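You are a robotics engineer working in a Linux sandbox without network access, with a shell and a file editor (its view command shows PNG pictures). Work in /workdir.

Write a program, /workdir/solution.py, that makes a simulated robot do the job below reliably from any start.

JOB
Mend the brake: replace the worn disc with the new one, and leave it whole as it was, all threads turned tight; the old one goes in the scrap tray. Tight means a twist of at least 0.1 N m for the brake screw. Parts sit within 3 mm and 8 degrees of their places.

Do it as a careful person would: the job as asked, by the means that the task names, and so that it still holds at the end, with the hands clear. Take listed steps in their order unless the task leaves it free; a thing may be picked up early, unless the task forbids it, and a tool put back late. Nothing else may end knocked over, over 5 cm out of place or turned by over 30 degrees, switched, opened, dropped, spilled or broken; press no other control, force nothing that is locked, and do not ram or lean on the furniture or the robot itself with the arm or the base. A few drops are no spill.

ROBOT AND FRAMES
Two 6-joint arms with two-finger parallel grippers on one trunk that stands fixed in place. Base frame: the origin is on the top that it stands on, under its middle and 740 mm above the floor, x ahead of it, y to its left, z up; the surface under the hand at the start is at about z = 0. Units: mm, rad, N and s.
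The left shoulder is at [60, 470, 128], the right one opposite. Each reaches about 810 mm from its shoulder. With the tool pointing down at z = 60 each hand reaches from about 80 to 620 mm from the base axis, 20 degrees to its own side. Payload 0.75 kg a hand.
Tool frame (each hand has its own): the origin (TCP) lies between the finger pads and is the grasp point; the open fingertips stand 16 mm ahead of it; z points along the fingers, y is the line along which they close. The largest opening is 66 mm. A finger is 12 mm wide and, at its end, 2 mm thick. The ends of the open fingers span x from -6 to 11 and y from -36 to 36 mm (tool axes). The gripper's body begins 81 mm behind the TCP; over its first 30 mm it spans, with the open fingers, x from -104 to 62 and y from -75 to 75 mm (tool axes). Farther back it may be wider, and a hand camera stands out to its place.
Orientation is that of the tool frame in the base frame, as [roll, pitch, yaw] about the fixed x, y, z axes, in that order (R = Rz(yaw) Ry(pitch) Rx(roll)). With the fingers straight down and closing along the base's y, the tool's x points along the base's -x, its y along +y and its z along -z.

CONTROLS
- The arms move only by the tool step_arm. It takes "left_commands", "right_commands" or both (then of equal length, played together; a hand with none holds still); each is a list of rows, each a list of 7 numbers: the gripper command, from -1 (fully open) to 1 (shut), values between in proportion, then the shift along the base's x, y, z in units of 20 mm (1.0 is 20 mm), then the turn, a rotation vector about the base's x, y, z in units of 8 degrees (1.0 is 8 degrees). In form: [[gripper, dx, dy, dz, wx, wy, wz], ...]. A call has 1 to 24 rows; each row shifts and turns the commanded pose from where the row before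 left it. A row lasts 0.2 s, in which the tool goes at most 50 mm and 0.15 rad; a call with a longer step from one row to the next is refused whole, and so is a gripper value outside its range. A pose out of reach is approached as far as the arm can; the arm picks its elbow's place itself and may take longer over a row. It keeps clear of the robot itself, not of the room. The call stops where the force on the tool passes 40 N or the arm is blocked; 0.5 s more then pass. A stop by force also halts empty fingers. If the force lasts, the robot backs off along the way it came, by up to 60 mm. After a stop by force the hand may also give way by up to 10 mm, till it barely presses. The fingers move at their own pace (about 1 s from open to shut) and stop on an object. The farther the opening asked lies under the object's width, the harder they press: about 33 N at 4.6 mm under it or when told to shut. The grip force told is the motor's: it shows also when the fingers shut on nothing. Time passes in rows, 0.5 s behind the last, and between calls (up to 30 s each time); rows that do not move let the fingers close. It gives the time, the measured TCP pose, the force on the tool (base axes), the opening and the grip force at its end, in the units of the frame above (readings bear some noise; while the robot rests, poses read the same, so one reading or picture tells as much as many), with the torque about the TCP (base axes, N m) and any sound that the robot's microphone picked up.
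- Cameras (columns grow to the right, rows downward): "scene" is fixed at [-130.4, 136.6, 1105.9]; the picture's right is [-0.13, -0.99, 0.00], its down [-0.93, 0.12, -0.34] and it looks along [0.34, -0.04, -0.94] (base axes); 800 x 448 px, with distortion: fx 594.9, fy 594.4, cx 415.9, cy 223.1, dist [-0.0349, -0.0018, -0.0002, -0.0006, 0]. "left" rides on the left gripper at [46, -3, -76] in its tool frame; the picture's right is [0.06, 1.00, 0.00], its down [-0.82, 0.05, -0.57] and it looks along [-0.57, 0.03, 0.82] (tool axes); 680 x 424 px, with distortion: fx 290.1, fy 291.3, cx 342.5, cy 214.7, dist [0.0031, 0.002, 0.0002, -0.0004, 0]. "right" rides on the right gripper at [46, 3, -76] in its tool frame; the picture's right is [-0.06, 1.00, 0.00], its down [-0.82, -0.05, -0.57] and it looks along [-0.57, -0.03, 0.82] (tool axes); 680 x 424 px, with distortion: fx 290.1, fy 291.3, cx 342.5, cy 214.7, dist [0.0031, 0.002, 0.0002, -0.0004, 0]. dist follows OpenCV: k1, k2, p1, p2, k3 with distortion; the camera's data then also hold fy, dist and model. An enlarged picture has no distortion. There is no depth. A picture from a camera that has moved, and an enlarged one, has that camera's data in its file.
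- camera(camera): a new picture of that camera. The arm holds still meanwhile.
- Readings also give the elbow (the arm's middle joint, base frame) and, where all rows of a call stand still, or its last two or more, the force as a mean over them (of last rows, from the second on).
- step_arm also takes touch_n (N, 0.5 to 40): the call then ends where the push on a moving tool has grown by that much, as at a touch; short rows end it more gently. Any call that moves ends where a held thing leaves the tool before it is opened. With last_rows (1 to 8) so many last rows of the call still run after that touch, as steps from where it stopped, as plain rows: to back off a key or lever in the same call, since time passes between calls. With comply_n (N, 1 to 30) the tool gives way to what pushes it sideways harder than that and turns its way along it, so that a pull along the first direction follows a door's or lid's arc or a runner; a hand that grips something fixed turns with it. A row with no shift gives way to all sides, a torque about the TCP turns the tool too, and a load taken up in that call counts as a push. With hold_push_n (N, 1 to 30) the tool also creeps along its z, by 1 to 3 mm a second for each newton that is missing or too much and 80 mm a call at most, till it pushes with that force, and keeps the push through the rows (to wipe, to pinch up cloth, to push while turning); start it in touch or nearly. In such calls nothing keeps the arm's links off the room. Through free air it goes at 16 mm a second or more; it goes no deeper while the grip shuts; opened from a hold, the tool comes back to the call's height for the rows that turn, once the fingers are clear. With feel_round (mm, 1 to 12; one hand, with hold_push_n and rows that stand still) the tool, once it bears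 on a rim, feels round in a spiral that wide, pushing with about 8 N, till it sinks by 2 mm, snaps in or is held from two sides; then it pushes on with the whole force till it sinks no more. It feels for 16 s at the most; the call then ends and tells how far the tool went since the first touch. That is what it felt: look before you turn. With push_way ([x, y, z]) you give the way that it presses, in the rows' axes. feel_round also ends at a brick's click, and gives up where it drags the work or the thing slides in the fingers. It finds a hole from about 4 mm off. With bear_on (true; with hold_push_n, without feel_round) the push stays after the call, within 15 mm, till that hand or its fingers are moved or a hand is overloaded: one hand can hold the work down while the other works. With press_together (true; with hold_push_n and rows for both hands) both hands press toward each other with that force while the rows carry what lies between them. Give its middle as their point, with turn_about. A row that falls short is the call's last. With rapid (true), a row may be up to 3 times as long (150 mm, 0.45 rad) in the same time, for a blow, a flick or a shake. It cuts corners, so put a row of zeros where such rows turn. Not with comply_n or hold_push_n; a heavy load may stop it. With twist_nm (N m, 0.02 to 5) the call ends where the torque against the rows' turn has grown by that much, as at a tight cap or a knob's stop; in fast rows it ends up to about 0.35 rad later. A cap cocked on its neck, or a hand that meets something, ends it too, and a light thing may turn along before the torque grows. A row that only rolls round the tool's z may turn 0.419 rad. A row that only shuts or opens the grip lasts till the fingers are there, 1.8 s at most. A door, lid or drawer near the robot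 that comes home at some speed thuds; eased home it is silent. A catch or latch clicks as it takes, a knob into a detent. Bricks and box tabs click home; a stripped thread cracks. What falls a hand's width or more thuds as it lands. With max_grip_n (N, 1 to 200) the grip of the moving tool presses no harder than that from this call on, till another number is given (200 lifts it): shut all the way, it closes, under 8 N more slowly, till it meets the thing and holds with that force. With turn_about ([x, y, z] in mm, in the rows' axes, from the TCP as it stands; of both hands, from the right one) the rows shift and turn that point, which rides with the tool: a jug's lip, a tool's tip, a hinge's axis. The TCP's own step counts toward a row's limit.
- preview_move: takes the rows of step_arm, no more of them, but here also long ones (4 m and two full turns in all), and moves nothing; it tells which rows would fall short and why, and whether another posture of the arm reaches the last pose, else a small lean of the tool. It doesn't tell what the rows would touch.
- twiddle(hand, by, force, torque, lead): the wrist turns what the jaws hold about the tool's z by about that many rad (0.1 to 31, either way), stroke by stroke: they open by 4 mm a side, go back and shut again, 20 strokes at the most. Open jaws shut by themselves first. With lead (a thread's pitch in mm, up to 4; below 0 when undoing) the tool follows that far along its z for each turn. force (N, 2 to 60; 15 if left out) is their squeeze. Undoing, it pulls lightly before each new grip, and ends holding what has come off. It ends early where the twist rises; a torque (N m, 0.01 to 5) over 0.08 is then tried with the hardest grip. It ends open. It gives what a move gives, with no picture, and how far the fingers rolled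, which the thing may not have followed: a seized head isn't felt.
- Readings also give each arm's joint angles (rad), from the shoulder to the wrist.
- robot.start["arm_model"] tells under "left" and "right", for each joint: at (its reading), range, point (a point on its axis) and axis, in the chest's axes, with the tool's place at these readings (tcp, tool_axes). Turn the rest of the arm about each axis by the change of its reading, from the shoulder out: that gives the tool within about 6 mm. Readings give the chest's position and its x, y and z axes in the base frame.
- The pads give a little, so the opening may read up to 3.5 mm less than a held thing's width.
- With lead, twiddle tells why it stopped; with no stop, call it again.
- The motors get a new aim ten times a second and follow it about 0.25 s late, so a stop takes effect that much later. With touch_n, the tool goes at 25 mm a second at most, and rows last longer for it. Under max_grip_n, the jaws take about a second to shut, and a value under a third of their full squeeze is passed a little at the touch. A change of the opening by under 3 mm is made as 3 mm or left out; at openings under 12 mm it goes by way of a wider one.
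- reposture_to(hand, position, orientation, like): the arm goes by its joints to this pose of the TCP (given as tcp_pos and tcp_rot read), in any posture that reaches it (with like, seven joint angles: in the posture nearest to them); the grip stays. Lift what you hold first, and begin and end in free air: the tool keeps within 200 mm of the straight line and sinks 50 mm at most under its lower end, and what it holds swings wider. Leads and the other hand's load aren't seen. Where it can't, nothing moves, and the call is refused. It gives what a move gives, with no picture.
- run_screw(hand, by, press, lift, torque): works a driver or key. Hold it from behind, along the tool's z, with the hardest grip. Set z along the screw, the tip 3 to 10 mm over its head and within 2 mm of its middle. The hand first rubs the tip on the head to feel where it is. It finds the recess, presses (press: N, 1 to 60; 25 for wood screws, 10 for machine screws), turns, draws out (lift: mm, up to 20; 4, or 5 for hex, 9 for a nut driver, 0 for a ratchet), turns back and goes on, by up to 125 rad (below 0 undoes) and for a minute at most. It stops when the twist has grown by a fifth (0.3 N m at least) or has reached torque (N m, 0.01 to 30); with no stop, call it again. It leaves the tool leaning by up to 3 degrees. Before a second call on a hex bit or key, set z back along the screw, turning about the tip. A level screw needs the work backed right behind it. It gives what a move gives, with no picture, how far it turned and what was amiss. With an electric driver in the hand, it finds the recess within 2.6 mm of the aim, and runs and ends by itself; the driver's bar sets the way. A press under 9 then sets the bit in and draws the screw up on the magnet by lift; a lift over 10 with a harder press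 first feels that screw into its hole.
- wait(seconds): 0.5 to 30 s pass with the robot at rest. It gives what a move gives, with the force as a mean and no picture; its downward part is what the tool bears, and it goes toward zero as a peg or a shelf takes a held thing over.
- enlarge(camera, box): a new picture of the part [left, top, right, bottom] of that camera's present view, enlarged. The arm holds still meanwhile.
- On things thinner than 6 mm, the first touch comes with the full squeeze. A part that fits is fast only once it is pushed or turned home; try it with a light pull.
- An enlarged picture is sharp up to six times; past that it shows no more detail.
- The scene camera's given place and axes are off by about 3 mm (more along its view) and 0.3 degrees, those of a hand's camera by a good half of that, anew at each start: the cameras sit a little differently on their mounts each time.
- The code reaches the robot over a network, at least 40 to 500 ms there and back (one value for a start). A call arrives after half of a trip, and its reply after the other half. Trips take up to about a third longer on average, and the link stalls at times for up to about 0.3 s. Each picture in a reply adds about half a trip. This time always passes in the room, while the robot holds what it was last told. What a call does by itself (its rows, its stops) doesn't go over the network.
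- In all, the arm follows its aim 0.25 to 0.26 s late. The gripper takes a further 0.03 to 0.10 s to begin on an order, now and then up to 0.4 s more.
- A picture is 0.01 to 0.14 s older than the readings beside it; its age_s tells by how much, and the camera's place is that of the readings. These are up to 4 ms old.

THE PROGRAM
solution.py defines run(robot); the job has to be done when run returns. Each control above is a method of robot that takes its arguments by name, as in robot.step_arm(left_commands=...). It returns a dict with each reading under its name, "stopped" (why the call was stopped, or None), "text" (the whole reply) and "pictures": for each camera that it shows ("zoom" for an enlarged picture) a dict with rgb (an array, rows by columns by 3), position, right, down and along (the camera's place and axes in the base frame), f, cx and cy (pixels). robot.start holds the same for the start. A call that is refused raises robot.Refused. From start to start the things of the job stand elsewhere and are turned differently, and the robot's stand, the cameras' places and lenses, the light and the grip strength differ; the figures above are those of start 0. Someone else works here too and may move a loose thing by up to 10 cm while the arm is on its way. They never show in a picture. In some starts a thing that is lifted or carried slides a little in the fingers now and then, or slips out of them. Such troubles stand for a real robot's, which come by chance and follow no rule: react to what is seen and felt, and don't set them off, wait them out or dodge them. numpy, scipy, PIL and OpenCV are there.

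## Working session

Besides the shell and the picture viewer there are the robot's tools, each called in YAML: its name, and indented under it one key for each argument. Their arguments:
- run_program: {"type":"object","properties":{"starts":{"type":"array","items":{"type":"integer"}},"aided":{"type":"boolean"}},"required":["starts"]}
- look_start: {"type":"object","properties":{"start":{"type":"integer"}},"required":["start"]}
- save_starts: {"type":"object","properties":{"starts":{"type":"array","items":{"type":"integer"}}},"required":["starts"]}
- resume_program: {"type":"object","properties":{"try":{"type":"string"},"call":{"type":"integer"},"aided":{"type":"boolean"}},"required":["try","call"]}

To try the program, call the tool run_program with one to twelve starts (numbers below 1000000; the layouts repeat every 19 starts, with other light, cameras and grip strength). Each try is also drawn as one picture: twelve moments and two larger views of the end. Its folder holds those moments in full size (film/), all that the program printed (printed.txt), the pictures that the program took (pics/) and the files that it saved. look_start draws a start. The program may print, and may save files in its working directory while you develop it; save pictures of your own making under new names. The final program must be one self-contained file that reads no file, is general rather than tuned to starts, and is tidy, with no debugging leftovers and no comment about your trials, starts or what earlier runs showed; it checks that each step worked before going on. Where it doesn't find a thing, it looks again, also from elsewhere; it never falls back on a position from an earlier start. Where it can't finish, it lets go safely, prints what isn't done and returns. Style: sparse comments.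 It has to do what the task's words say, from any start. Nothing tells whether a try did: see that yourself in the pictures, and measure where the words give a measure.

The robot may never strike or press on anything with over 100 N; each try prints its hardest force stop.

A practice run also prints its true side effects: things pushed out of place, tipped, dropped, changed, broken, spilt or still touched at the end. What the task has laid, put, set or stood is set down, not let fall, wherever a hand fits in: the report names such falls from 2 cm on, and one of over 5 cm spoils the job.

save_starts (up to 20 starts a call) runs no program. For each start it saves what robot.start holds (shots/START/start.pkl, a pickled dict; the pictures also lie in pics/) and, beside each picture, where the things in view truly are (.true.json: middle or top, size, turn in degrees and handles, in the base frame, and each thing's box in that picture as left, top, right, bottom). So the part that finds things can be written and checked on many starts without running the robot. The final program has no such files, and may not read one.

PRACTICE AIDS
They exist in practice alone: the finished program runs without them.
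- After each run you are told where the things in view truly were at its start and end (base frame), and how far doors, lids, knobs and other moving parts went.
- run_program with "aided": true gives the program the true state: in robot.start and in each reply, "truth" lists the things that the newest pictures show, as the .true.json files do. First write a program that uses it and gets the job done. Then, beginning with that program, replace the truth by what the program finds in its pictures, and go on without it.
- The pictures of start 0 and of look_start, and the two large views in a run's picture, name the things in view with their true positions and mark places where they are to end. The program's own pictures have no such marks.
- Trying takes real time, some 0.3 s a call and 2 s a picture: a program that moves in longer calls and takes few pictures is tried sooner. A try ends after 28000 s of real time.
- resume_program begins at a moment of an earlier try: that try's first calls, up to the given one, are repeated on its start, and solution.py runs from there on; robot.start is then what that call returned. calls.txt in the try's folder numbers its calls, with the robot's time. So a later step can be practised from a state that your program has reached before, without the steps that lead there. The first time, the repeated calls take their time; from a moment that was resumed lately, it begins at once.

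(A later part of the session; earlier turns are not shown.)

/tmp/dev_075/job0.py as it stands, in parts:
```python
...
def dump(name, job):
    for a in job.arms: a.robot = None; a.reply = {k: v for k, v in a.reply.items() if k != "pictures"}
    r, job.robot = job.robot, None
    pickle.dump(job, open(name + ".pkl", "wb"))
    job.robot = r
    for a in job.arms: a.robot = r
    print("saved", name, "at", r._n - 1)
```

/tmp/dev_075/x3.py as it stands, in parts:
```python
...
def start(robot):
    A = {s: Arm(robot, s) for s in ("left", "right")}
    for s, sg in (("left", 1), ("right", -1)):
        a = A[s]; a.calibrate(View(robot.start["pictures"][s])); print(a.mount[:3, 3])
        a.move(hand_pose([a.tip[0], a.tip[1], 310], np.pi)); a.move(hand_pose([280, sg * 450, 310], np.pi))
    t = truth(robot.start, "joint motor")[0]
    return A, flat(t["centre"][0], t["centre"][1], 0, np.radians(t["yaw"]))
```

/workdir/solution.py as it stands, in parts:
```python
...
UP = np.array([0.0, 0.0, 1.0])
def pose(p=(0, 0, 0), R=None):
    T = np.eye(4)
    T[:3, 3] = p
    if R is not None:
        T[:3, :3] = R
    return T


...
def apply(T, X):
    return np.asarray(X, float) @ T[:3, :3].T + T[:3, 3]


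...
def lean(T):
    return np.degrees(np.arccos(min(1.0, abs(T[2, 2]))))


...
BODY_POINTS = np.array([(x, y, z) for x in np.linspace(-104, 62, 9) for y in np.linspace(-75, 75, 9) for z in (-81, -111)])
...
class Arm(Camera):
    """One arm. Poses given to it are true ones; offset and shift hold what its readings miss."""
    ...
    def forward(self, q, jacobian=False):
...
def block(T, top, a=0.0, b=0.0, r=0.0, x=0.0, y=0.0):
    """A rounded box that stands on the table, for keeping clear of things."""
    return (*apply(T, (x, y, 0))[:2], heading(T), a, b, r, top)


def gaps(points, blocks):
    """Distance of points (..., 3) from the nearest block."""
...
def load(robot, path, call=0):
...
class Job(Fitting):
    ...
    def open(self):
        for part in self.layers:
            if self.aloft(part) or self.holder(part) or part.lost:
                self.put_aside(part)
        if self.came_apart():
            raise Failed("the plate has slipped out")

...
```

```bash
cd /workdir; f() { grep -v "^  File\|^    [a-zA-Z~^]\|Traceback\|run_path\|  ~~~\|lower" runs/$1/log.txt | cut -c1-175; }; f 075_start392 | sed -n '/saved step3/,/saved step4/p' | grep "plan\|take\|down\|fit cover" ; echo ...; f 075_start392 | sed -n '/saved step6/,/saved step7/p' | grep "plan\|take\|TROUBLE\|unsettled\|gripped" | head -30; awk '$2>705 && $2<720' runs/075_start392/moves.txt | sed 's/bias[^]]*]//' | cut -c1-190
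```

```text
plan cover 0.06 left lean 0 cam [ 0.6 -0.8  0. ] [186.13  81.87  88.  ]
plan cover 0.08 left lean 4 cam [ 0.6  -0.8   0.07] [204. 376.   8.]
plan cover 0.08 left lean 4 cam [ 0.6  -0.8   0.07] [204. 376.   8.]
take cover [-0.45 -0.7   3.9 ] [-1.12 -0.16  0.03] [-0.8  2.7  1.3] 404.1
  fit cover 0.87 194 [186.42  83.03 123.48] [ 0.27 -0.11  0.06] [ 0.16 -0.04 -0.03]
   down [ 0.65 -0.16 -0.78] [-5.5  4.5 19.6]
  fit cover 0.95 202 [201.92 375.89   4.33] [-1.47 -0.23 -4.45] [ 0.42 -0.38 -3.78]
...
plan cover 0.06 left lean 0 cam [ 0.21  0.98 -0.  ] [186.13  81.87  88.  ]
plan cover 0.06 left lean 0 cam [ 0.21  0.98 -0.  ] [186.13  81.87  88.  ]
       unsettled [ -0.32  -1.12 -18.81] [-0.19  0.27 -0.42]
       unsettled [ -0.83  -1.26 -28.64] [-0.13  0.15 -0.83]
take cover [ -0.85  -1.79 -31.21] [-0.06  0.35 -1.  ] [ 1.3 -1.1 -1.9] 586.7
TROUBLE putting the cover back the cover was missed 586.7
plan cover 0.64 left lean 8 cam [0.63 0.77 0.12] [186.13  81.87  88.  ]
plan cover 0.64 left lean 8 cam [0.63 0.77 0.12] [186.13  81.87  88.  ]
       unsettled [  0.05   2.79 -14.74] [ 0.21 -0.02 -0.72]
       unsettled [ -1.58   2.13 -19.66] [-0.2  -0.   -0.58]
take cover [  0.11   0.02 -14.43] [-1.41 -1.23 -0.86] [-1.2  1.2 -1.8] 630.2
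TROUBLE putting the cover back the cover was missed 630.2
plan cover 0.76 left lean 0 cam [-0.2  -0.98  0.01] [186.13  81.87  88.  ]
plan cover 0.76 left lean 0 cam [-0.2  -0.98  0.01] [186.13  81.87  88.  ]
       unsettled [ -2.77   0.25 -20.17] [ 0.4   0.33 -0.25]
       unsettled [ -3.21   0.52 -26.91] [ 0.11 -0.16 -0.37]
take cover [ -3.16   0.39 -24.92] [-0.28 -0.74 -0.26] [ 1.3 -1.1 -1.4] 673.0
TROUBLE putting the cover back the cover was missed 673.0
plan cover 1.06 left lean 0 cam [ 0.2   0.98 -0.01] [186.13  81.87  88.  ]
plan cover 1.06 left lean 0 cam [ 0.2   0.98 -0.01] [186.13  81.87  88.  ]
       unsettled [ -1.1   -0.37 -14.41] [-0.04 -0.41  0.  ]
       unsettled [ -1.79   0.19 -22.49] [-0.07 -0.44 -0.  ]
take cover [ -2.24   0.23 -23.03] [-0.09 -0.39 -0.06] [-1.9  0.8  0.3] 718.8
TROUBLE putting the cover back the cover was missed 718.8
plan cover 1.52 left lean 0 cam [-0.64 -0.77  0.01] [186.13  81.87  88.  ]
plan cover 1.52 left lean 0 cam [-0.64 -0.77  0.01] [186.13  81.87  88.  ]
       unsettled [ -0.93   1.03 -17.17] [0.32 0.02 0.19]
       unsettled [ -1.95   1.26 -23.27] [ 0.24 -0.09  0.18]
take cover [ -2.54   1.6  -22.88] [ 0.16 -0.15  0.07] [ 2.  -0.8 -0.2] 759.9
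TROUBLE putting the cover back the cover was missed 759.9
l 707.0 c-q [ -7.47  -4.65 -13.82   2.75  -5.41 -14.11] q [  602.1  -604.7  2367.7     7.   1410.6 -1115.5]  F [-2.7  1.4 -3. ] tip [194.03 369.65 135.07] w 66.1
l 708.0 c-q [ -9.28  -3.16 -15.5    1.26  -6.32 -13.36] q [  574.9  -598.   2365.1     9.1  1408.2 -1230.1]  F [-2.9  0.9 -2.7] tip [197.43 372.34 134.67] w 66.1
l 709.4 c-q [ -6.15  -1.81  -3.26   1.97   3.19 -10.79] q [  567.3  -482.2  2552.9    10.3  1093.9 -1243. ]  F [ 0.1 -1.3  3.4] tip [202.4  370.72  61.33] w 66.1
l 710.7 c-q [ 13.29  41.81  38.74  -9.6  -92.92  15.93] q [  570.5  -426.4  2599.5     1.3   996.3 -1246.6]  F [2.  0.4 1.8] tip [202.59 372.05  39.52] w 61.9
l 711.5 c-q [ -0.07  -6.57 -11.53  -1.98  -2.34  -0.03] q [  570.5  -426.4  2600.5     1.7  1002.6 -1245.7]  F [-1.7  1.6 -0.9] tip [201.09 372.91  39.3 ] w 61.9
l 712.6 c-q [  9.47  37.89  31.25  -1.44 -66.4   10.06] q [  570.6  -419.3  2612.5     1.6   964.5 -1246.8]  F [ 0.6 -1.3  2.1] tip [203.58 371.33  35.04] w 61.9
l 713.4 c-q [  2.25  -7.21 -11.42  -1.88  -1.81   3.26] q [  568.3  -418.6  2613.4     2.    970.2 -1249.2]  F [-1.6  0.9 -1.5] tip [202.38 372.5   34.72] w 61.9
l 714.2 c-q [   7.39   68.15   40.36   -3.53 -103.32    8.3 ] q [  570.3  -407.1  2621.8     0.1   936.1 -1245.2]  F [ 0.8 -0.7  2.5] tip [204.91 370.88  30.66] w 61.9
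l 715.0 c-q [  0.56  -7.16 -10.11  -2.32   2.22   1.88] q [  569.7  -406.5  2621.3     0.9   937.8 -1246.3]  F [ 1.5 -2.2 -1.6] tip [204.68 370.99  30.66] w 61.9
l 715.8 c-q [  10.76   60.96   48.11   -1.8  -109.12   11.36] q [  570.4  -405.7  2628.6     1.1   914.6 -1246.7]  F [-0.1 -0.2  2.6] tip [206.3  369.75  28.8 ] w 61.9
l 716.6 c-q [  1.2   -6.72 -10.42  -2.42  -1.27   2.59] q [  569.2  -405.5  2628.5     2.    919.8 -1248.5]  F [ 1.6 -0.8 -1.5] tip [205.42 370.39  28.78] w 61.9
l 718.0 c-q [  0.76 137.58 -10.69  -0.78   3.22   1.12] q [  568.4  -386.1  2628.6     1.3   920.5 -1248.8]  F [-2.2 -1.4  1. ] tip [203.76 371.78  25.34] w 61.9
l 718.8 c-q [-0.49 -7.42 -9.93 -1.18  1.97 -0.87] q [  568.8  -385.2  2628.      0.9   922.5 -1247.1]  F [-1.9  0.8  0.3] tip [203.53 371.91  25.33] w 61.9
l 719.6 c-q [ 1.43 -6.54 -8.8  -0.28  5.02  2.52] q [  566.9  -386.1  2626.9     0.    919.4 -1250.5]  F [ 1.46 -0.54 -1.07] tip [204.81 371.67  25.75] w 65.5
```

```bash
cd /workdir && f() { grep -v "^  File\|^    [a-zA-Z~^]\|Traceback\|run_path\|  ~~~\|lower" runs/$1/log.txt | cut -c1-175; }; f 075_start384 | sed -n '/saved step6/,/saved step7/p' | grep -v "fit motor\|hover\|sunk\|rolled" | head -70; echo; f 075_start395 | grep -B9 -A8 "TROUBLE" | grep -v "fit motor"; awk '$2>1001 && $2<1012' runs/075_start395/moves.txt | sed 's/bias[^]]*]//' | cut -c1-190
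```

```text
saved step6 at 437 t 811.9
plan cover 2.77 left lean 28 cam [-0.19  0.86  0.47] [127.78  19.42  88.  ]
plan cover 2.77 left lean 28 cam [-0.19  0.86  0.47] [127.78  19.42  88.  ]
  fit cover 0.72 138 [196.84 380.12   3.01] [-0.36 -0.59  0.33] [0.92 0.66 0.35]
  fit cover 0.79 181 [196.66 378.93   4.23] [-0.18 -1.18  1.22] [-0.94 -0.81 -0.51]
take cover [-0.5   0.69 -0.4 ] [-0.07 -0.16 -0.22] [-0.6  2.2  0.9] 832.6
   gripped 49.4 [0.06 0.17 0.07] [-0.23 -0.29 -0.27] [-0.79  1.36  2.18]
   lifted [0. 0. 0.] [0. 0. 0.] [-0.79  1.36  2.18]
  fit cover 0.91 220 [195.08 383.55  44.94] [-0.79  0.61 -0.35] [-0.5   0.4   0.27]
  fit cover 0.98 235 [182.24 -25.68 137.87] [-0.05  0.18  0.03] [ 0.32 -0.24 -0.19]
  fit cover 1.00 296 [127.94  19.3  120.95] [0.01 0.05 0.12] [-0.08 -0.07 -0.06]
  fit cover 1.00 296 [127.88  19.76 111.79] [0.02 0.   0.  ] [-0.05 -0.02 -0.01]
       unsettled [ 0.56 -0.09 -0.65] [-1.03  0.57 -0.19]
  fit cover 1.00 296 [126.62  18.57 101.91] [ 0.01  0.01 -0.01] [-0.   -0.02 -0.01]
  fit cover 1.00 296 [126.39  18.49 103.61] [ 0.   -0.01 -0.  ] [ 0.    0.02 -0.01]
  fit cover 1.00 296 [127.61  19.91  97.97] [0.07 0.13 0.01] [-0.31 -0.78 -0.17]
  fit cover 1.00 294 [127.86  19.34  92.26] [ 0.01  0.07 -0.01] [-0.03 -0.38 -0.35]
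   seated [ 0.03  0.18 -1.73] [-1.91  0.74 -0.24] [-0.1  6.9 10.4]
  fit cover 0.74 189 [127.52  19.47  88.98] [-0.27  0.05  0.98] [ 0.14  0.44 -0.2 ]
  fit cover 0.74 188 [127.54  19.45  89.03] [ 0.02 -0.02  0.05] [-0.02  0.05  0.08]
   left [ 0.01  0.25 89.03] [ 0.12  0.49 -0.12] misfit 0.9 []
  fit housing 0.90 126 [128.3   17.63  96.79] [ 0.52 -1.79  0.79] [ 0.35  1.21 -0.09]
plate shows 0.21 36 band 8
  fit housing 0.87 136 [127.74  18.25  97.1 ] [-0.04 -1.17  1.1 ] [ 0.82  0.74 -0.04]
plate shows 0.14 63 band 9
TROUBLE putting the cover back the plate has slipped out 909.8
  fit plate 0.51 31 [137.69  28.66   0.42] [ 7.9  10.24 -5.58] [  5.17  -2.62 144.97]
  fit plate 0.38 38 [144.65  51.82   8.02] [10.86 -9.64  2.02] [-3.46  0.84 54.63]
  fit plate 0.27 35 [145.17 -31.27   5.69] [ 5.38 18.36 -0.31] [-1.25 -0.58 31.63]
  fit plate 0.00 0 [-133.42  280.63    6.  ] [0. 0. 0.] [0. 0. 0.]
  fit plate 0.41 61 [352.23  48.73  -7.44] [ -6.74   7.29 -13.44] [ -8.83  -0.37 107.95]
  fit plate 0.42 66 [340.99 192.42   5.25] [-18.98  -1.14  -0.75] [-3.45  3.79 73.49]
  fit plate 0.69 101 [ 335.34 -109.14    8.32] [-13.62  13.55   2.32] [  9.3  -20.92 109.41]
  fit plate 0.13 22 [267.59  92.19  -6.27] [  4.69  12.72 -12.27] [  1.3   -1.15 131.85]
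  fit plate 0.76 39 [110.28 274.13   3.32] [19.53  7.51 -2.68] [ 18.15   9.18 116.38]
plan housing 1.69 left lean 28 cam [-0.56 -0.68  0.47] [127.78  19.42  96.  ]
plan housing 1.73 left lean 24 cam [-0.66 -0.63  0.41] [196. 132.   8.]
plan housing 1.73 left lean 24 cam [-0.66 -0.63  0.41] [196. 132.   8.]
take housing [-0.87  0.67  1.54] [-0.41 -0.17  0.04] [-1.2  3.4 -0.7] 1001.0
   gripped 37.2 [0.33 0.36 1.59] [-0.43 -0.36  0.34] [-0.74  2.36  2.73]
   lifted [-0.09  0.06 -9.67] [ 1.11  0.27 -0.09] [ 0.8 -2.6 -4.7]
  fit housing 0.91 164 [127.    19.63 131.75] [ 0.01 -0.02  0.29] [ 0.26 -0.21 -0.24]
   down [-1.15 -0.62  4.49] [-3.3  8.2  8.6]
  fit housing 0.83 148 [199.05 131.62   2.91] [ 1.91 -0.95 -0.6 ] [ 0.72  0.78 -1.16]
plan plate inf
plan plate inf
TROUBLE putting the cover back the plate can't be put aside 1029.3
  fit plate 0.16 29 [196.09  43.98  16.46] [-8.27  7.03 10.46] [-1.73 -2.47 51.55]
  fit plate 0.26 39 [193.45 269.01   5.78] [ 6.11 20.9  -0.22] [  1.31  -0.41 133.92]
  fit plate 0.25 50 [162.95 124.46  20.27] [ -1.38 -17.57  14.27] [ 1.48 -0.61  6.35]
  fit plate 0.85 215 [196.72 381.7    0.96] [ 2.37  3.49 -5.04] [0.67 0.24 1.71]
plan plate 2.65 left lean 24 cam [-0.18  0.9   0.4 ] [127.78  19.42  88.  ]
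plan plate 2.65 left lean 24 cam [-0.18  0.9   0.4 ] [127.78  19.42  88.  ]
  fit plate 0.85 93 [195.72 382.12   2.92] [-1.    0.42 -1.08] [ 0.87  2.41 -0.57]
  fit plate 0.90 141 [195.61 382.13   2.38] [-0.11  0.01 -0.54] [-1.89 -1.3   0.16]
take plate [ 0.22  1.28 -0.59] [-0.34 -0.66 -0.23] [-0.5 -0.4  9.1] 1086.8
   gripped 48.9 [ 1.32  0.89 -0.04] [-0.47 -0.94 -0.35] [-1.11 -0.11  6.87]
   lifted [0. 0. 0.] [0. 0. 0.] [-1.11 -0.11  6.87]
  fit plate 0.94 150 [192.25 383.9   41.32] [-1.64 -0.09 -0.1 ] [ 0.12 -0.56 -0.44]
  fit plate 0.97 148 [184.18 -24.23 132.16] [0.06 0.27 0.06] [ 0.8  -0.56  0.1 ]
  fit plate 0.98 196 [128.45  19.5  121.42] [-0.07  0.14 -0.06] [-0.51 -0.36  0.01]
  fit plate 0.99 199 [128.01  19.43 112.03] [ 0.01 -0.02  0.01] [ 0.12  0.07 -0.06]
       unsettled [-0.65 -0.13  0.23] [-0.48 -0.07  0.15]
  fit plate 0.91 182 [128.56  19.36 101.95] [ 0.09 -0.23  0.15] [-0.9   1.03 -0.17]
  fit plate 0.93 185 [128.26  18.98 102.91] [ 0.   -0.03 -0.03] [-0.11  0.12  0.01]
  fit plate 0.92 183 [128.1   19.15  99.5 ] [-0.03 -0.03 -0.08] [-0.03  0.07 -0.1 ]
  fit plate 0.96 192 [127.91  19.44  90.76] [0.07 0.19 0.07] [ 2.43 -0.72  0.34]
   seated [-0.49  0.34 -0.87] [ 0.43  1.42 -0.14] [-3.4  9.9 10.3]
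  fit plate 0.89 126 [128.17  19.37  89.23] [ 0.39 -0.06  1.23] [-0.51 -0.92 -0.1 ]
  fit plate 0.89 126 [128.19  19.34  89.39] [ 0.01 -0.02  0.16] [-0.22 -0.29  0.04]

  driver 0.93 100 1 [ -0.35   0.79 130.94   0.18   0.02  16.45] roll -0 w 23.1 976.8
hover tip [-0.21 -0.56  7.59] lean 3.0 978.0 screw -1 [0.28 1.   4.  ] None
   touch [-0.49  0.76 -0.58] [-1.8  6.6  4.3]
TURNED 1 0.75 tip [-2.04 -2.26 -1.42] F [ 1.5 -2.9 21.6] tw -0.21 roll 2.89 w 23.1 False None 995.7
  driver 0.95 100 1 [ -0.95   0.85 130.24   0.34   0.01  15.75] roll -1 w 23.1 1000.3
hover tip [ 0.05 -0.72  7.39] lean 3.1 1001.4 screw -1 [0.   0.25 4.  ] None
   touch [-0.25 -2.09 -2.66] [-1.6  6.   1.1]
TROUBLE tightening the screws stopped in row 1 (left hand): the force on the tool passed its limit at 40 N (the readings are from after the stop); the commanded pose is now th
  driver 0.93 141 3 [ -1.51   0.76 128.72   0.69  -0.02  14.25] roll -0 w 23.1 1024.5
  driver 0.95 102 1 [ -0.91   0.77 131.25  -0.13   0.05  16.75] roll 0 w 23.1 1026.2
hover tip [-0.07  0.31  9.27] lean 2.2 1028.1 screw -1 [0.   0.25 4.  ] None
   touch [-0.32  2.06 -1.07] [-4.  10.9  0.8]
TURNED 1 0.75 tip [ 0.08  2.66 -4.08] F [ 0.8 -0.9 20.8] tw -0.42 roll 0.43 w 22.8 True None 1039.9
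l 1001.4 c-q [ -3.96 -13.2  -27.63  -4.81  16.34  -6.66] q [1292.8  477.7  850.9  -12.1 1762.3 2877.8]  F [ 2.3 -5.6  2.6] tip [189.15 -33.78 224.52] w 23.1
l 1002.6 c-q [ -4.52   4.47 -20.89  -1.43  16.52   0.53] q [1293.4  499.1  849.1  -11.  1758.5 2875.5]  F [-1.6  6.   1.1] tip [189.45 -36.84 214.53] w 23.1
l 1003.5 c-q [ 0.02 30.52  2.82 -2.62 15.75 -1.28] q [1293.1  499.4  848.6  -10.1 1759.  2877.3]  F [ 1.  -1.7 22.6] tip [189.44 -36.84 214.53] w 23.1
l 1004.3 c-q [ -1.76  30.52   2.83  -1.71  15.16 -13.21] q [1294.9  499.4  848.6  -11.  1759.5 2607.9]  F [-1.8  5.2 16.7] tip [188.75 -36.92 214.53] w 23.1
l 1005.1 c-q [ -3.52  32.44  -0.01  -2.41  15.46 -13.29] q [1296.6  497.5  851.5  -10.3 1759.3 2302.8]  F [-1.   0.5 17. ] tip [187.64 -36.7  214.63] w 23.1
l 1005.9 c-q [ -5.06  31.06   1.99  -2.56  12.7  -10.93] q [1298.2  498.9  849.5  -10.1 1762.  1995.1]  F [-1.4  2.8 21.7] tip [186.83 -36.75 214.53] w 23.1
l 1007.0 c-q [0. 0. 0. 0. 0. 0.] q [1298.3  500.   850.9   -8.5 1762.2 1782.5]  F [-0.1  3.3 -3.7] tip [186.39 -36.71 213.54] w 23.1
```

```bash
cd /workdir; grep -c "robot's body" runs/0[67]*/printed.txt | grep -v ":0"; cat > /tmp/body.py <<'E'
import sys,re,glob,pickle,os; os.chdir('/tmp'); sys.path.insert(0,'/workdir'); sys.dont_write_bytecode=True
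import numpy as np
from solution import *
class R: start=pickle.load(open('/workdir/shots/0/start.pkl','rb'))
A={s[0]:Arm(R,s) for s in('left','right')}
out=[]
for d in sorted(glob.glob('/workdir/runs/06[5-9]_*')+glob.glob('/workdir/runs/07*')):
    if not os.path.exists(d+'/moves.txt'): continue
    flagged={float(m.group(1)) for m in re.finditer(r"!! ([\d.]+) .*robot's body",open(d+'/printed.txt').read())}
    for l in open(d+'/moves.txt'):
        m=re.match(r'(\w) ([\d.]+) c-q \[(.*?)\] q \[(.*?)\]',l)
        if not m: continue
        q=np.array(m.group(4).split(),float)/1000; a=A[m.group(1)]; t=float(m.group(2))
        if q[2]<2.2 and t not in flagged: continue
        T=a.forward(q); S_=a.points[1]
        body=apply(T,BODY_POINTS); g=gaps(body,[block(pose(S_),top,r=r) for top,r in((25,100),(190,68))]).min()
        ax=apply(T,np.outer((17,-81,-140,-200),UP)); r=np.hypot(*(ax-S_)[:,:2].T)
        out.append((d[-12:],t,t in flagged,g,*r,ax[0,2],lean(T),q[1],q[2],q[4],q[5]))
pickle.dump(out,open('/tmp/body.pkl','wb'))
def pr(o): print(o[0],'%.0f'%o[1],o[2],'gap %.0f r %.0f %.0f %.0f %.0f z %.0f lean %.0f q1 %.2f q2 %.2f q4 %.2f q5 %.2f'%o[3:])
fl=[o for o in out if o[2]]; print(len(fl))
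for o in fl[::2][:25]: pr(o)
print('unflagged')
seen=set()
for o in sorted([o for o in out if not o[2] and o[8]<45],key=lambda o:o[5]):
    k=(o[0],int(o[1]//40))
    if k not in seen and len(seen)<22: seen.add(k); pr(o)
E
python /tmp/body.py
```

```text
runs/062_start13/printed.txt:1
runs/065_start55/printed.txt:1
runs/067_start67/printed.txt:2
runs/068_start88/printed.txt:32
runs/075_start392/printed.txt:30
65
/065_start55 335 True gap 187 r 389 371 366 365 z 35 lean 44 q1 0.30 q2 2.02 q4 1.08 q5 -1.89
/067_start67 541 True gap 45 r 54 55 55 56 z 139 lean 2 q1 -1.10 q2 2.54 q4 1.72 q5 0.56
/068_start88 740 True gap -28 r 165 167 167 168 z 25 lean 1 q1 -0.42 q2 2.65 q4 0.92 q5 2.43
/068_start88 744 True gap -27 r 167 167 168 168 z 20 lean 0 q1 -0.41 q2 2.67 q4 0.89 q5 2.44
/068_start88 787 True gap -27 r 165 168 169 171 z 25 lean 2 q1 -0.41 q2 2.65 q4 0.93 q5 2.43
/068_start88 792 True gap -27 r 166 168 169 170 z 21 lean 1 q1 -0.40 q2 2.66 q4 0.90 q5 2.43
/068_start88 796 True gap -26 r 165 169 171 173 z 14 lean 2 q1 -0.37 q2 2.66 q4 0.88 q5 2.44
/068_start88 841 True gap -25 r 168 169 170 170 z 17 lean 1 q1 -0.39 q2 2.66 q4 0.87 q5 2.43
/068_start88 846 True gap -26 r 164 169 171 174 z 7 lean 3 q1 -0.33 q2 2.67 q4 0.85 q5 2.43
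/068_start88 889 True gap -27 r 166 168 169 170 z 21 lean 1 q1 -0.40 q2 2.66 q4 0.91 q5 2.42
/068_start88 893 True gap -26 r 168 169 169 169 z 18 lean 1 q1 -0.40 q2 2.66 q4 0.88 q5 2.43
/068_start88 936 True gap -27 r 165 167 169 170 z 26 lean 1 q1 -0.42 q2 2.65 q4 0.93 q5 2.43
/068_start88 941 True gap -26 r 167 168 169 170 z 19 lean 1 q1 -0.39 q2 2.66 q4 0.89 q5 2.44
/068_start88 946 True gap -26 r 164 169 171 174 z 9 lean 3 q1 -0.34 q2 2.67 q4 0.86 q5 2.44
/068_start88 991 True gap -24 r 169 170 171 172 z 14 lean 1 q1 -0.37 q2 2.67 q4 0.86 q5 2.44
/068_start88 1035 True gap -25 r 167 169 171 173 z 23 lean 2 q1 -0.40 q2 2.64 q4 0.92 q5 2.42
/068_start88 1039 True gap -25 r 168 170 171 172 z 19 lean 1 q1 -0.39 q2 2.65 q4 0.89 q5 2.43
/068_start88 1044 True gap -25 r 167 170 172 174 z 12 lean 2 q1 -0.35 q2 2.66 q4 0.87 q5 2.44
075_start392 581 True gap 19 r 171 171 172 172 z 38 lean 0 q1 -0.44 q2 2.62 q4 0.97 q5 -1.24
075_start392 584 True gap 20 r 175 173 172 171 z 34 lean 1 q1 -0.44 q2 2.63 q4 0.93 q5 -1.23
075_start392 622 True gap 28 r 170 171 172 173 z 42 lean 8 q1 -0.45 q2 2.61 q4 1.01 q5 -1.42
075_start392 625 True gap 30 r 173 173 173 174 z 31 lean 8 q1 -0.41 q2 2.63 q4 0.95 q5 -1.43
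075_start392 629 True gap 30 r 169 172 175 179 z 17 lean 9 q1 -0.34 q2 2.64 q4 0.91 q5 -1.41
075_start392 667 True gap 21 r 170 171 172 173 z 40 lean 1 q1 -0.45 q2 2.61 q4 0.99 q5 1.86
075_start392 670 True gap 23 r 174 174 173 173 z 33 lean 0 q1 -0.43 q2 2.63 q4 0.94 q5 1.87
unflagged
/068_start88 574 False gap -33 r 162 163 165 166 z 39 lean 1 q1 -0.47 q2 2.63 q4 1.00 q5 2.51
/068_start88 557 False gap -31 r 165 165 165 165 z 31 lean 1 q1 -0.45 q2 2.65 q4 0.94 q5 2.51
/068_start88 738 False gap -29 r 164 166 167 168 z 26 lean 1 q1 -0.42 q2 2.65 q4 0.93 q5 2.43
/068_start88 838 False gap -28 r 165 167 168 170 z 23 lean 1 q1 -0.41 q2 2.65 q4 0.92 q5 2.44
/068_start88 890 False gap -27 r 165 167 169 170 z 21 lean 1 q1 -0.40 q2 2.66 q4 0.91 q5 2.43
/068_start88 937 False gap -27 r 165 167 169 170 z 26 lean 1 q1 -0.42 q2 2.65 q4 0.93 q5 2.43
/068_start88 790 False gap -27 r 165 168 169 170 z 22 lean 1 q1 -0.40 q2 2.65 q4 0.92 q5 2.43
/068_start88 986 False gap -26 r 166 168 170 171 z 22 lean 1 q1 -0.40 q2 2.65 q4 0.91 q5 2.43
/068_start88 848 False gap -26 r 164 169 172 175 z 7 lean 3 q1 -0.33 q2 2.67 q4 0.86 q5 2.43
/068_start88 1038 False gap -26 r 166 169 171 172 z 20 lean 2 q1 -0.39 q2 2.65 q4 0.91 q5 2.43
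/068_start88 1046 False gap -24 r 166 170 172 174 z 12 lean 2 q1 -0.35 q2 2.66 q4 0.87 q5 2.44
/065_start43 621 False gap 26 r 169 170 173 179 z 11 lean 19 q1 -0.29 q2 2.67 q4 0.92 q5 1.19
075_start392 622 False gap 28 r 169 170 172 173 z 42 lean 8 q1 -0.44 q2 2.61 q4 1.01 q5 -1.42
075_start392 580 False gap 18 r 169 170 171 172 z 45 lean 1 q1 -0.46 q2 2.60 q4 1.02 q5 -1.23
075_start392 668 False gap 21 r 170 171 172 172 z 40 lean 1 q1 -0.45 q2 2.61 q4 0.99 q5 1.86
075_start392 797 False gap 28 r 171 171 172 173 z 35 lean 8 q1 -0.43 q2 2.62 q4 0.97 q5 -1.43
072_start119 662 False gap 27 r 176 171 171 171 z 11 lean 15 q1 -0.33 q2 2.69 q4 0.84 q5 1.29
075_start392 752 False gap 26 r 170 172 173 174 z 42 lean 1 q1 -0.45 q2 2.60 q4 1.01 q5 1.37
/065_start43 667 False gap 28 r 176 172 172 175 z 19 lean 19 q1 -0.34 q2 2.67 q4 0.92 q5 1.18
075_start392 712 False gap 21 r 170 173 175 177 z 39 lean 2 q1 -0.43 q2 2.60 q4 1.00 q5 -1.25
075_start392 803 False gap 30 r 168 173 177 181 z 16 lean 9 q1 -0.33 q2 2.64 q4 0.91 q5 -1.42
/065_start46 646 False gap 24 r 183 173 169 166 z 9 lean 15 q1 -0.34 q2 2.70 q4 0.78 q5 1.39
```

```bash
cd /workdir && cat >> /tmp/body.py <<'E'
print()
for d,t in (('065_start43',621),('072_start119',662),('065_start46',646),('075_start392',581),('075_start384',832),('075_start384',1086)):
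    for l in open('/workdir/runs/'+d+'/moves.txt'):
        if abs(float(l.split()[1])-t)<0.8: print(d,re.sub(r'c-q \[.*?\]|bias \[.*?\]','',l).strip()[:150]); break
seen=set()
for o in sorted([o for o in out if not o[2] and o[8]<16 and o[9]<10],key=lambda o:o[5]):
    k=(o[0],int(o[1]//40))
    if k not in seen and len(seen)<18: seen.add(k); pr(o)
E
python /tmp/body.py | tail -25; grep -v "lower" runs/075_start392/log.txt | sed -n '/ 803\./,/saved step7/p' | grep "plan\|take\|unsett" | cut -c1-150 | head -5;  awk '$2>415 && $2<428' runs/075_start392/moves.txt | sed 's/bias[^]]*]//' | cut -c1-190
```

```text
065_start43 r 620.6  q [1229.5 -287.1 2667.6  401.9  918.7 1191.7]  F [ 0.  -0.4  1. ] tip [  53.02 -302.88    8.24] w 44.5
072_start119 r 662.3  q [1310.8 -334.6 2685.   351.5  844.  1291.7]  F [-0.6 -3.1 -0.2] tip [  53.44 -282.41   10.47] w 44.7
065_start46 r 645.8  q [1192.5 -344.3 2704.   379.4  779.2 1387.3]  F [-0.57 -0.6   0.42] tip [  68.25 -283.52   13.85] w 57.6
075_start392 l 580.6  q [  576.2  -444.5  2616.9    -5.3   974.7 -1235.2]  F [-0.7 -1.9  2.1] tip [202.36 372.41  38.35] w 61.9
075_start384 l 832.6  q [ 980.2   -6.6 2476.7 -355.9 1127.4 -235.4]  F [-0.6  2.2  0.9] tip [197.33 376.98   3.96] w 61.5
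075_start384 l 1086.8  q [ 957.7  -79.7 2528.7 -343.6 1060.  -279.8]  F [-0.5 -0.4  9.1] tip [195.6  379.3    2.22] w 61.9
/068_start88 569 False gap -31 r 164 165 166 166 z -0 lean 1 q1 -0.34 q2 2.71 q4 0.79 q5 2.52
/068_start88 898 False gap -26 r 165 168 170 172 z 14 lean 2 q1 -0.37 q2 2.66 q4 0.88 q5 2.43
/068_start88 797 False gap -26 r 165 169 171 173 z 14 lean 2 q1 -0.37 q2 2.66 q4 0.88 q5 2.44
/068_start88 848 False gap -26 r 164 169 172 175 z 7 lean 3 q1 -0.33 q2 2.67 q4 0.86 q5 2.43
/068_start88 946 False gap -26 r 164 169 172 174 z 9 lean 3 q1 -0.34 q2 2.67 q4 0.86 q5 2.44
/068_start88 1046 False gap -24 r 166 170 172 174 z 12 lean 2 q1 -0.35 q2 2.66 q4 0.87 q5 2.44
/068_start88 992 False gap -24 r 170 171 171 171 z 14 lean 0 q1 -0.37 q2 2.67 q4 0.85 q5 2.44
075_start392 803 False gap 30 r 168 173 177 181 z 16 lean 9 q1 -0.33 q2 2.64 q4 0.91 q5 -1.42
075_start392 847 False gap 11 r 167 175 180 186 z 2 lean 10 q1 -0.26 q2 2.65 q4 0.86 q5 -0.57
075_start392 435 False gap 18 r 168 176 180 185 z 0 lean 5 q1 -0.27 q2 2.65 q4 0.84 q5 -1.08
/065_start41 501 False gap -16 r 190 180 175 170 z 4 lean 7 q1 -0.34 q2 2.69 q4 0.70 q5 2.48
/065_start55 509 False gap 0 r 193 194 195 196 z 9 lean 1 q1 -0.26 q2 2.60 q4 0.82 q5 -2.39
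072_start112 561 False gap 12 r 199 200 200 201 z 6 lean 1 q1 -0.24 q2 2.59 q4 0.80 q5 -2.71
072_start112 560 False gap 12 r 200 200 200 200 z 7 lean 1 q1 -0.24 q2 2.59 q4 0.80 q5 -2.71
/072_start98 532 False gap 44 r 200 209 214 219 z 2 lean 6 q1 -0.16 q2 2.54 q4 0.86 q5 0.77
075_start383 546 False gap 48 r 202 212 218 225 z 4 lean 7 q1 -0.15 q2 2.51 q4 0.89 q5 0.74
075_start395 659 False gap 67 r 200 213 220 228 z 4 lean 8 q1 -0.14 q2 2.50 q4 0.91 q5 0.35
/072_start97 493 False gap 17 r 212 213 214 215 z 3 lean 2 q1 -0.18 q2 2.55 q4 0.79 q5 -2.45
l 418.3 c-q [-10.19 -14.35 -12.57   0.36   5.38   6.91] q [  632.   -575.4  2342.7   -45.3  1413.  -1122.9]  F [ 3.2 -2.9 -2.6] tip [203.1  370.87 137.03] w 49.3
l 419.9 c-q [-4.56 -1.09 -8.42  1.36  4.79  0.36] q [  623.4  -375.5  2606.4   -60.2   952.5 -1089.6]  F [ 1.6  0.9 -1. ] tip [205.5  372.25  28.58] w 49.3
l 420.7 c-q [-0.51 -0.88 -8.6  -1.43 -1.98  7.65] q [  628.4  -366.6  2657.3   -59.9   822.2 -1086.4]  F [ 1.7  0.9 -0.2] tip [209.65 366.78  15.28] w 49.3
l 422.1 c-q [ -6.94  -1.5  -15.1   -0.28   4.34  -4.75] q [  630.   -349.9  2659.3   -60.5   819.5 -1082.9]  F [-1.1  0.2 -1.5] tip [207.85 367.84  11.83] w 49.3
l 423.5 c-q [ -7.43  -3.95 -14.47   0.66   2.03  -6.45] q [  630.5  -330.6  2658.8   -61.4   822.1 -1081.2]  F [-3.2  1.2 -3.3] tip [205.77 369.46   8.47] w 49.0
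l 424.9 c-q [ -7.86  -5.04 -14.65   2.41   7.31  -7.93] q [  630.9  -309.9  2659.1   -63.1   817.4 -1079.7]  F [-1.2  1.5 -1.4] tip [204.57 370.54   4.74] w 49.0
l 426.3 c-q [ -6.35  -6.27 -13.84   2.34   8.2   -7.41] q [  629.4  -287.8  2658.5   -63.1   816.9 -1080.2]  F [-1.7 -0.2 -2. ] tip [202.8  372.15   1.  ] w 49.0
l 427.7 c-q [-6.09  2.14 -7.43  1.14  1.32 -5.79] q [  629.1  -273.8  2652.3   -61.8   824.3 -1081.8]  F [-6.   2.2 11.8] tip [202.18 372.5   -0.13] w 49.0
```

```bash
cd /workdir && f() { grep -v "^    [a-zA-Z~^]\|Traceback\|run_path\|  ~~~\|lower" runs/$1/log.txt | cut -c1-175; }; f 075_start396 | grep -B8 -A16 "TROUBLE" | grep -v "fit motor" | sed 's/  File "solution.py",//' | head -60; grep -h "RISE" runs/075_*/log.txt | awk '{printf "%s/%s ", $2, $4} END {print ""}'; grep -h "TURNED.* True" runs/075_*/log.txt | grep -v "w [0-9.]* True None" | head -3; for r in runs/075_*; do echo -n "$r: "; sed -n '/saved step7/,$p' $r/log.txt | grep "TURNED\|RISE" | grep -B1 RISE | grep TURNED | sed 's/.*tw \([-0-9.]*\) roll \([-0-9.]*\) w [0-9.]* \([A-Za-z]*\).*/\1,\2,\3/' | tr '\n' ' '; echo; done
```

```text
  fit tray 0.94 429 [ 116.57 -269.48   21.11] [ 0.98 -6.14 -3.89] [-0.03 -0.37 -7.41]
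  fit driver 0.49 69 [169.31 354.8   27.23] [-3.94  1.25  3.23] [-164.22   -2.93    3.7 ]
  fit new disc 1.00 119 [10.88 94.67  0.27] [ 2.51 -7.11 -9.73] [11.77 -9.89 21.  ]
saved step1 at 20 t 29.9
  driver 0.38 42 7 [-121.08   32.13   82.31  -10.81    1.79   87.85] roll 42 w 66.0 41.6
TROUBLE undoing the screws the driver is not where it should be 41.6
 line 2163, in work
 line 2083, in loosen
 line 1683, in undo
 line 1658, in whirl
 line 1625, in stroke
 line 1605, in set_on
 line 1533, in fetch_driver
 line 1459, in hold_driver
 line 1428, in pick_driver
 line 1342, in see_driver
  fit driver 0.45 49 [166.22 341.78  24.88] [ -9.22 -12.79   0.88] [-167.59    1.01    0.3 ]
  fit driver 0.89 119 [204.22 289.72  25.23] [-2.96 -0.01  1.23] [2.45 2.44 6.35]
  driver 0.96 110 1 [-112.76   -0.56   65.74    1.57   -1.14   59.6 ] roll 8 w 66.0 93.3
pick left [0. 0.] 35.0 10.0 10.0
  driver 0.95 110 1 [-112.82   -0.49   65.64    1.52   -1.11   59.61] roll 9 w 66.0 93.3
--
  fit new disc 0.96 149 [ 9.1  98.45 10.86] [-0.19  0.18 -0.2 ] [ 0.08  0.03 -0.09]
  fit new disc 0.99 266 [ 9.5  98.96 10.56] [ 0.4   0.51 -0.29] [0.08 0.02 0.54]
take new disc [-0.84  0.69  0.32] [-0.34  0.47 -0.  ] [0.1 0.2 2.2] 453.8
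   gripped 44.6 [-0.27  0.73  0.99] [-0.48  0.22 -0.03] [0.09 0.69 2.65]
   lifted [0. 0. 0.] [0. 0. 0.] [0.09 0.69 2.65]
  fit new disc 1.00 247 [ 5.28 98.7  50.1 ] [-2.92 -1.75 -0.76] [-0.44  0.34 -0.1 ]
   down [-2.38  3.98 -6.4 ] [ 0.9  0.4 14. ]
  fit new disc 0.47 102 [132.86 261.22  12.83] [-1.52 -2.84 -1.57] [-2.22  5.98  0.44]
TROUBLE laying the driver down the new disc is not where it was 474.2
 line 2163, in work
 line 2088, in clear_hands
 line 1896, in put_aside
 line 1889, in set_down
 line 1786, in see_part
  fit new disc 1.00 271 [133.82 265.03  12.55] [0.51 0.14 2.55] [-0.29  0.35 66.48]
plan new disc 0.00 left lean 0 cam [ 0.32  0.95 -0.01] [133.82 265.03  12.55]
  driver 0.96 64 1 [  0.51  -0.3  130.18   1.53  -0.33  15.68] roll 1 w 22.1 511.0
  driver 0.97 66 1 [-113.99    1.69   75.33    0.49    1.12   73.37] roll 0 w 50.6 518.1
  driver 0.96 69 1 [-115.38   -1.23   37.62   -0.89   -1.19   36.43] roll 1 w 40.6 519.5
       unsettled [ 0.02 -0.79  1.61] [ 0.71 -0.34  0.21]
  gripping [ 0.02 -0.79  1.61] [ 0.71 -0.34  0.21] [ 0.8 -1.3  2.7]
  driver 0.98 136 1 [-112.58   -0.18    5.73    1.92    0.1     6.09] roll -1 w 25.4 525.0
  laid [0.5  0.29 3.34] [0.24 0.04 0.03] [ 0.6 -0.9  2.4]
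  driver 0.91 117 1 [-114.29    0.99   46.09    0.19    2.08   44.4 ] roll 8 w 35.5 551.6
3.43/3.75 3.64/3.75 -0.29/0.25 -0.99/0.00 3.61/3.75 2.41/3.75 0.48/0.00 1.30/0.00 4.04/3.75 3.53/3.75 -0.68/0.25 -0.13/0.25 4.20/3.75 2.79/3.75 0.31/0.00 0.77/0.25 3.28/3.75 3.48/3.75 -0.60/0.25 -0.39/0.00 4.38/3.75 3.75/3.75 0.69/0.00 0.13/0.25 3.07/3.75 3.90/3.75 -0.39/0.00 -0.80/0.00 3.19/3.75 3.60/3.75 0.13/0.00 0.78/0.00 3.68/3.75 2.95/3.75 0.55/0.00 0.62/0.00 3.29/3.75 3.02/3.75 0.57/0.00 0.06/0.00 3.24/3.75 3.04/3.75 -0.46/0.00 -0.52/0.00 2.97/3.75 1.47/4.00 3.73/1.47 2.92/3.75 0.11/0.00 2.31/0.25 2.16/2.31 0.44/0.00 
runs/075_start383: -0.43,2.26,True -0.31,-0.78,True 
runs/075_start384: -0.33,-0.78,True -0.41,2.89,True 
runs/075_start385: -0.33,1.65,True -0.37,2.57,True 
runs/075_start388: -0.34,-0.49,True -0.40,1.04,True 
runs/075_start390: -0.30,2.58,True -0.29,-0.78,True 
runs/075_start391: -0.50,-0.48,True -0.28,2.27,True 
runs/075_start392: -0.45,-0.49,True -0.44,-0.49,True 
runs/075_start393: -0.37,-0.48,True -0.31,1.05,True 
runs/075_start394: -0.38,-0.79,True -0.42,0.43,True 
runs/075_start395: -0.42,0.43,True -0.41,-0.79,True 
runs/075_start396: -0.36,2.58,True -0.30,-0.77,True 
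runs/075_start398: -0.53,2.56,True -0.30,2.87,True -0.28,-0.18,True 
```

```bash
cd /workdir && cat > /tmp/prof.py <<'E'
import re,sys,numpy as np
for d in sys.argv[1:]:
    log=open(f'runs/{d}/log.txt').read().split('saved step7')[1]
    M=[]
    for l in open(f'runs/{d}/moves.txt'):
        m=re.match(r'(\w) ([\d.]+) c-q \[(.*?)\] q \[(.*?)\].*F \[(.*?)\] tip \[(.*?)\]',l)
        if m: M.append((float(m.group(2)),float(m.group(3).split()[5]),float(m.group(4).split()[5]),float(m.group(5).split()[2]),float(m.group(6).split()[2])))
    M=np.array(M); t0=None; print(d)
    for l in log.split('\n'):
        if l.startswith('hover tip'): t0=float(re.search(r'lean [\d.]+ ([\d.]+)',l).group(1))
        if l.startswith('RISE'): print('   ',l[:26])
        if l.startswith('TURNED'):
            t1=float(l.split()[-1]); R=M[(M[:,0]>t0)&(M[:,0]<=t1)][2:]
            if len(R)>2: print('   ',' '.join('%d'%abs(round(v)) for v in R[:,1]),re.search(r'tw \S+',l).group(0))
E
python /tmp/prof.py 075_start398 075_start390 075_start391 075_start396 075_start383 075_start384
```

```text
075_start398
    23 25 19 29 27 18 23 23 17 20 20 19 20 17 21 21 21 20 23 tw -0.09
    21 25 24 24 26 27 18 23 24 21 15 18 21 24 19 23 27 36 tw -0.53
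    RISE 0.11 reckoned 0.00 No
    21 18 17 21 18 19 20 18 22 20 21 17 20 15 16 13 10 13 29 tw -0.30
    RISE 2.31 reckoned 0.25 No
    RISE 2.16 reckoned 2.31 No
    13 9 11 13 9 11 13 11 12 18 13 12 8 20 16 10 12 8 16 tw -0.06
    12 8 10 15 12 9 11 7 14 11 8 13 6 9 11 11 8 15 12 tw -0.10
    16 15 15 15 16 10 12 13 24 tw -0.28
    RISE 0.44 reckoned 0.00 No
075_start390
    5 10 11 11 11 13 12 11 15 15 15 10 7 10 8 11 14 18 tw -0.30
    RISE -0.60 reckoned 0.25 N
    12 15 14 11 14 9 13 14 6 12 15 10 13 12 11 12 9 8 13 tw -0.07
    10 9 14 12 12 14 17 tw -0.29
    RISE -0.39 reckoned 0.00 N
075_start391
    5 8 8 5 8 9 9 8 8 12 7 9 7 9 10 5 8 8 8 tw -0.05
    4 8 6 3 6 9 12 24 tw -0.50
    RISE 0.69 reckoned 0.00 No
    8 8 9 6 4 7 7 8 7 5 9 3 6 0 10 4 15 tw -0.28
    RISE 0.13 reckoned 0.25 No
075_start396
    1 4 1 1 0 1 3 1 3 0 3 3 3 1 2 0 0 0 2 tw -0.12
    3 6 1 2 4 5 2 2 2 7 1 4 1 5 2 0 7 12 tw -0.36
    RISE -0.46 reckoned 0.00 N
    1 3 2 0 3 5 2 6 2 1 0 0 2 2 0 4 1 1 2 tw -0.08
    6 3 3 1 0 0 9 tw -0.30
    RISE -0.52 reckoned 0.00 N
075_start383
    23 17 19 18 17 15 16 19 15 14 16 16 20 20 20 22 28 tw -0.43
    RISE -0.29 reckoned 0.25 N
    19 17 17 10 14 12 15 15 19 20 15 17 21 23 23 22 20 18 16 tw -0.11
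    13 10 19 10 15 14 22 tw -0.31
    RISE -0.99 reckoned 0.00 N
075_start384
    4 5 5 5 4 3 4 6 5 3 7 8 6 3 1 6 7 8 2 tw -0.07
    1 1 4 8 3 4 12 tw -0.33
    RISE 0.48 reckoned 0.00 No
    3 8 4 5 4 4 3 4 0 3 0 1 0 1 1 2 1 1 3 tw -0.05
    6 4 3 4 4 3 7 1 3 5 2 2 7 2 3 4 5 9 13 tw -0.41
    RISE 1.30 reckoned 0.00 No
```

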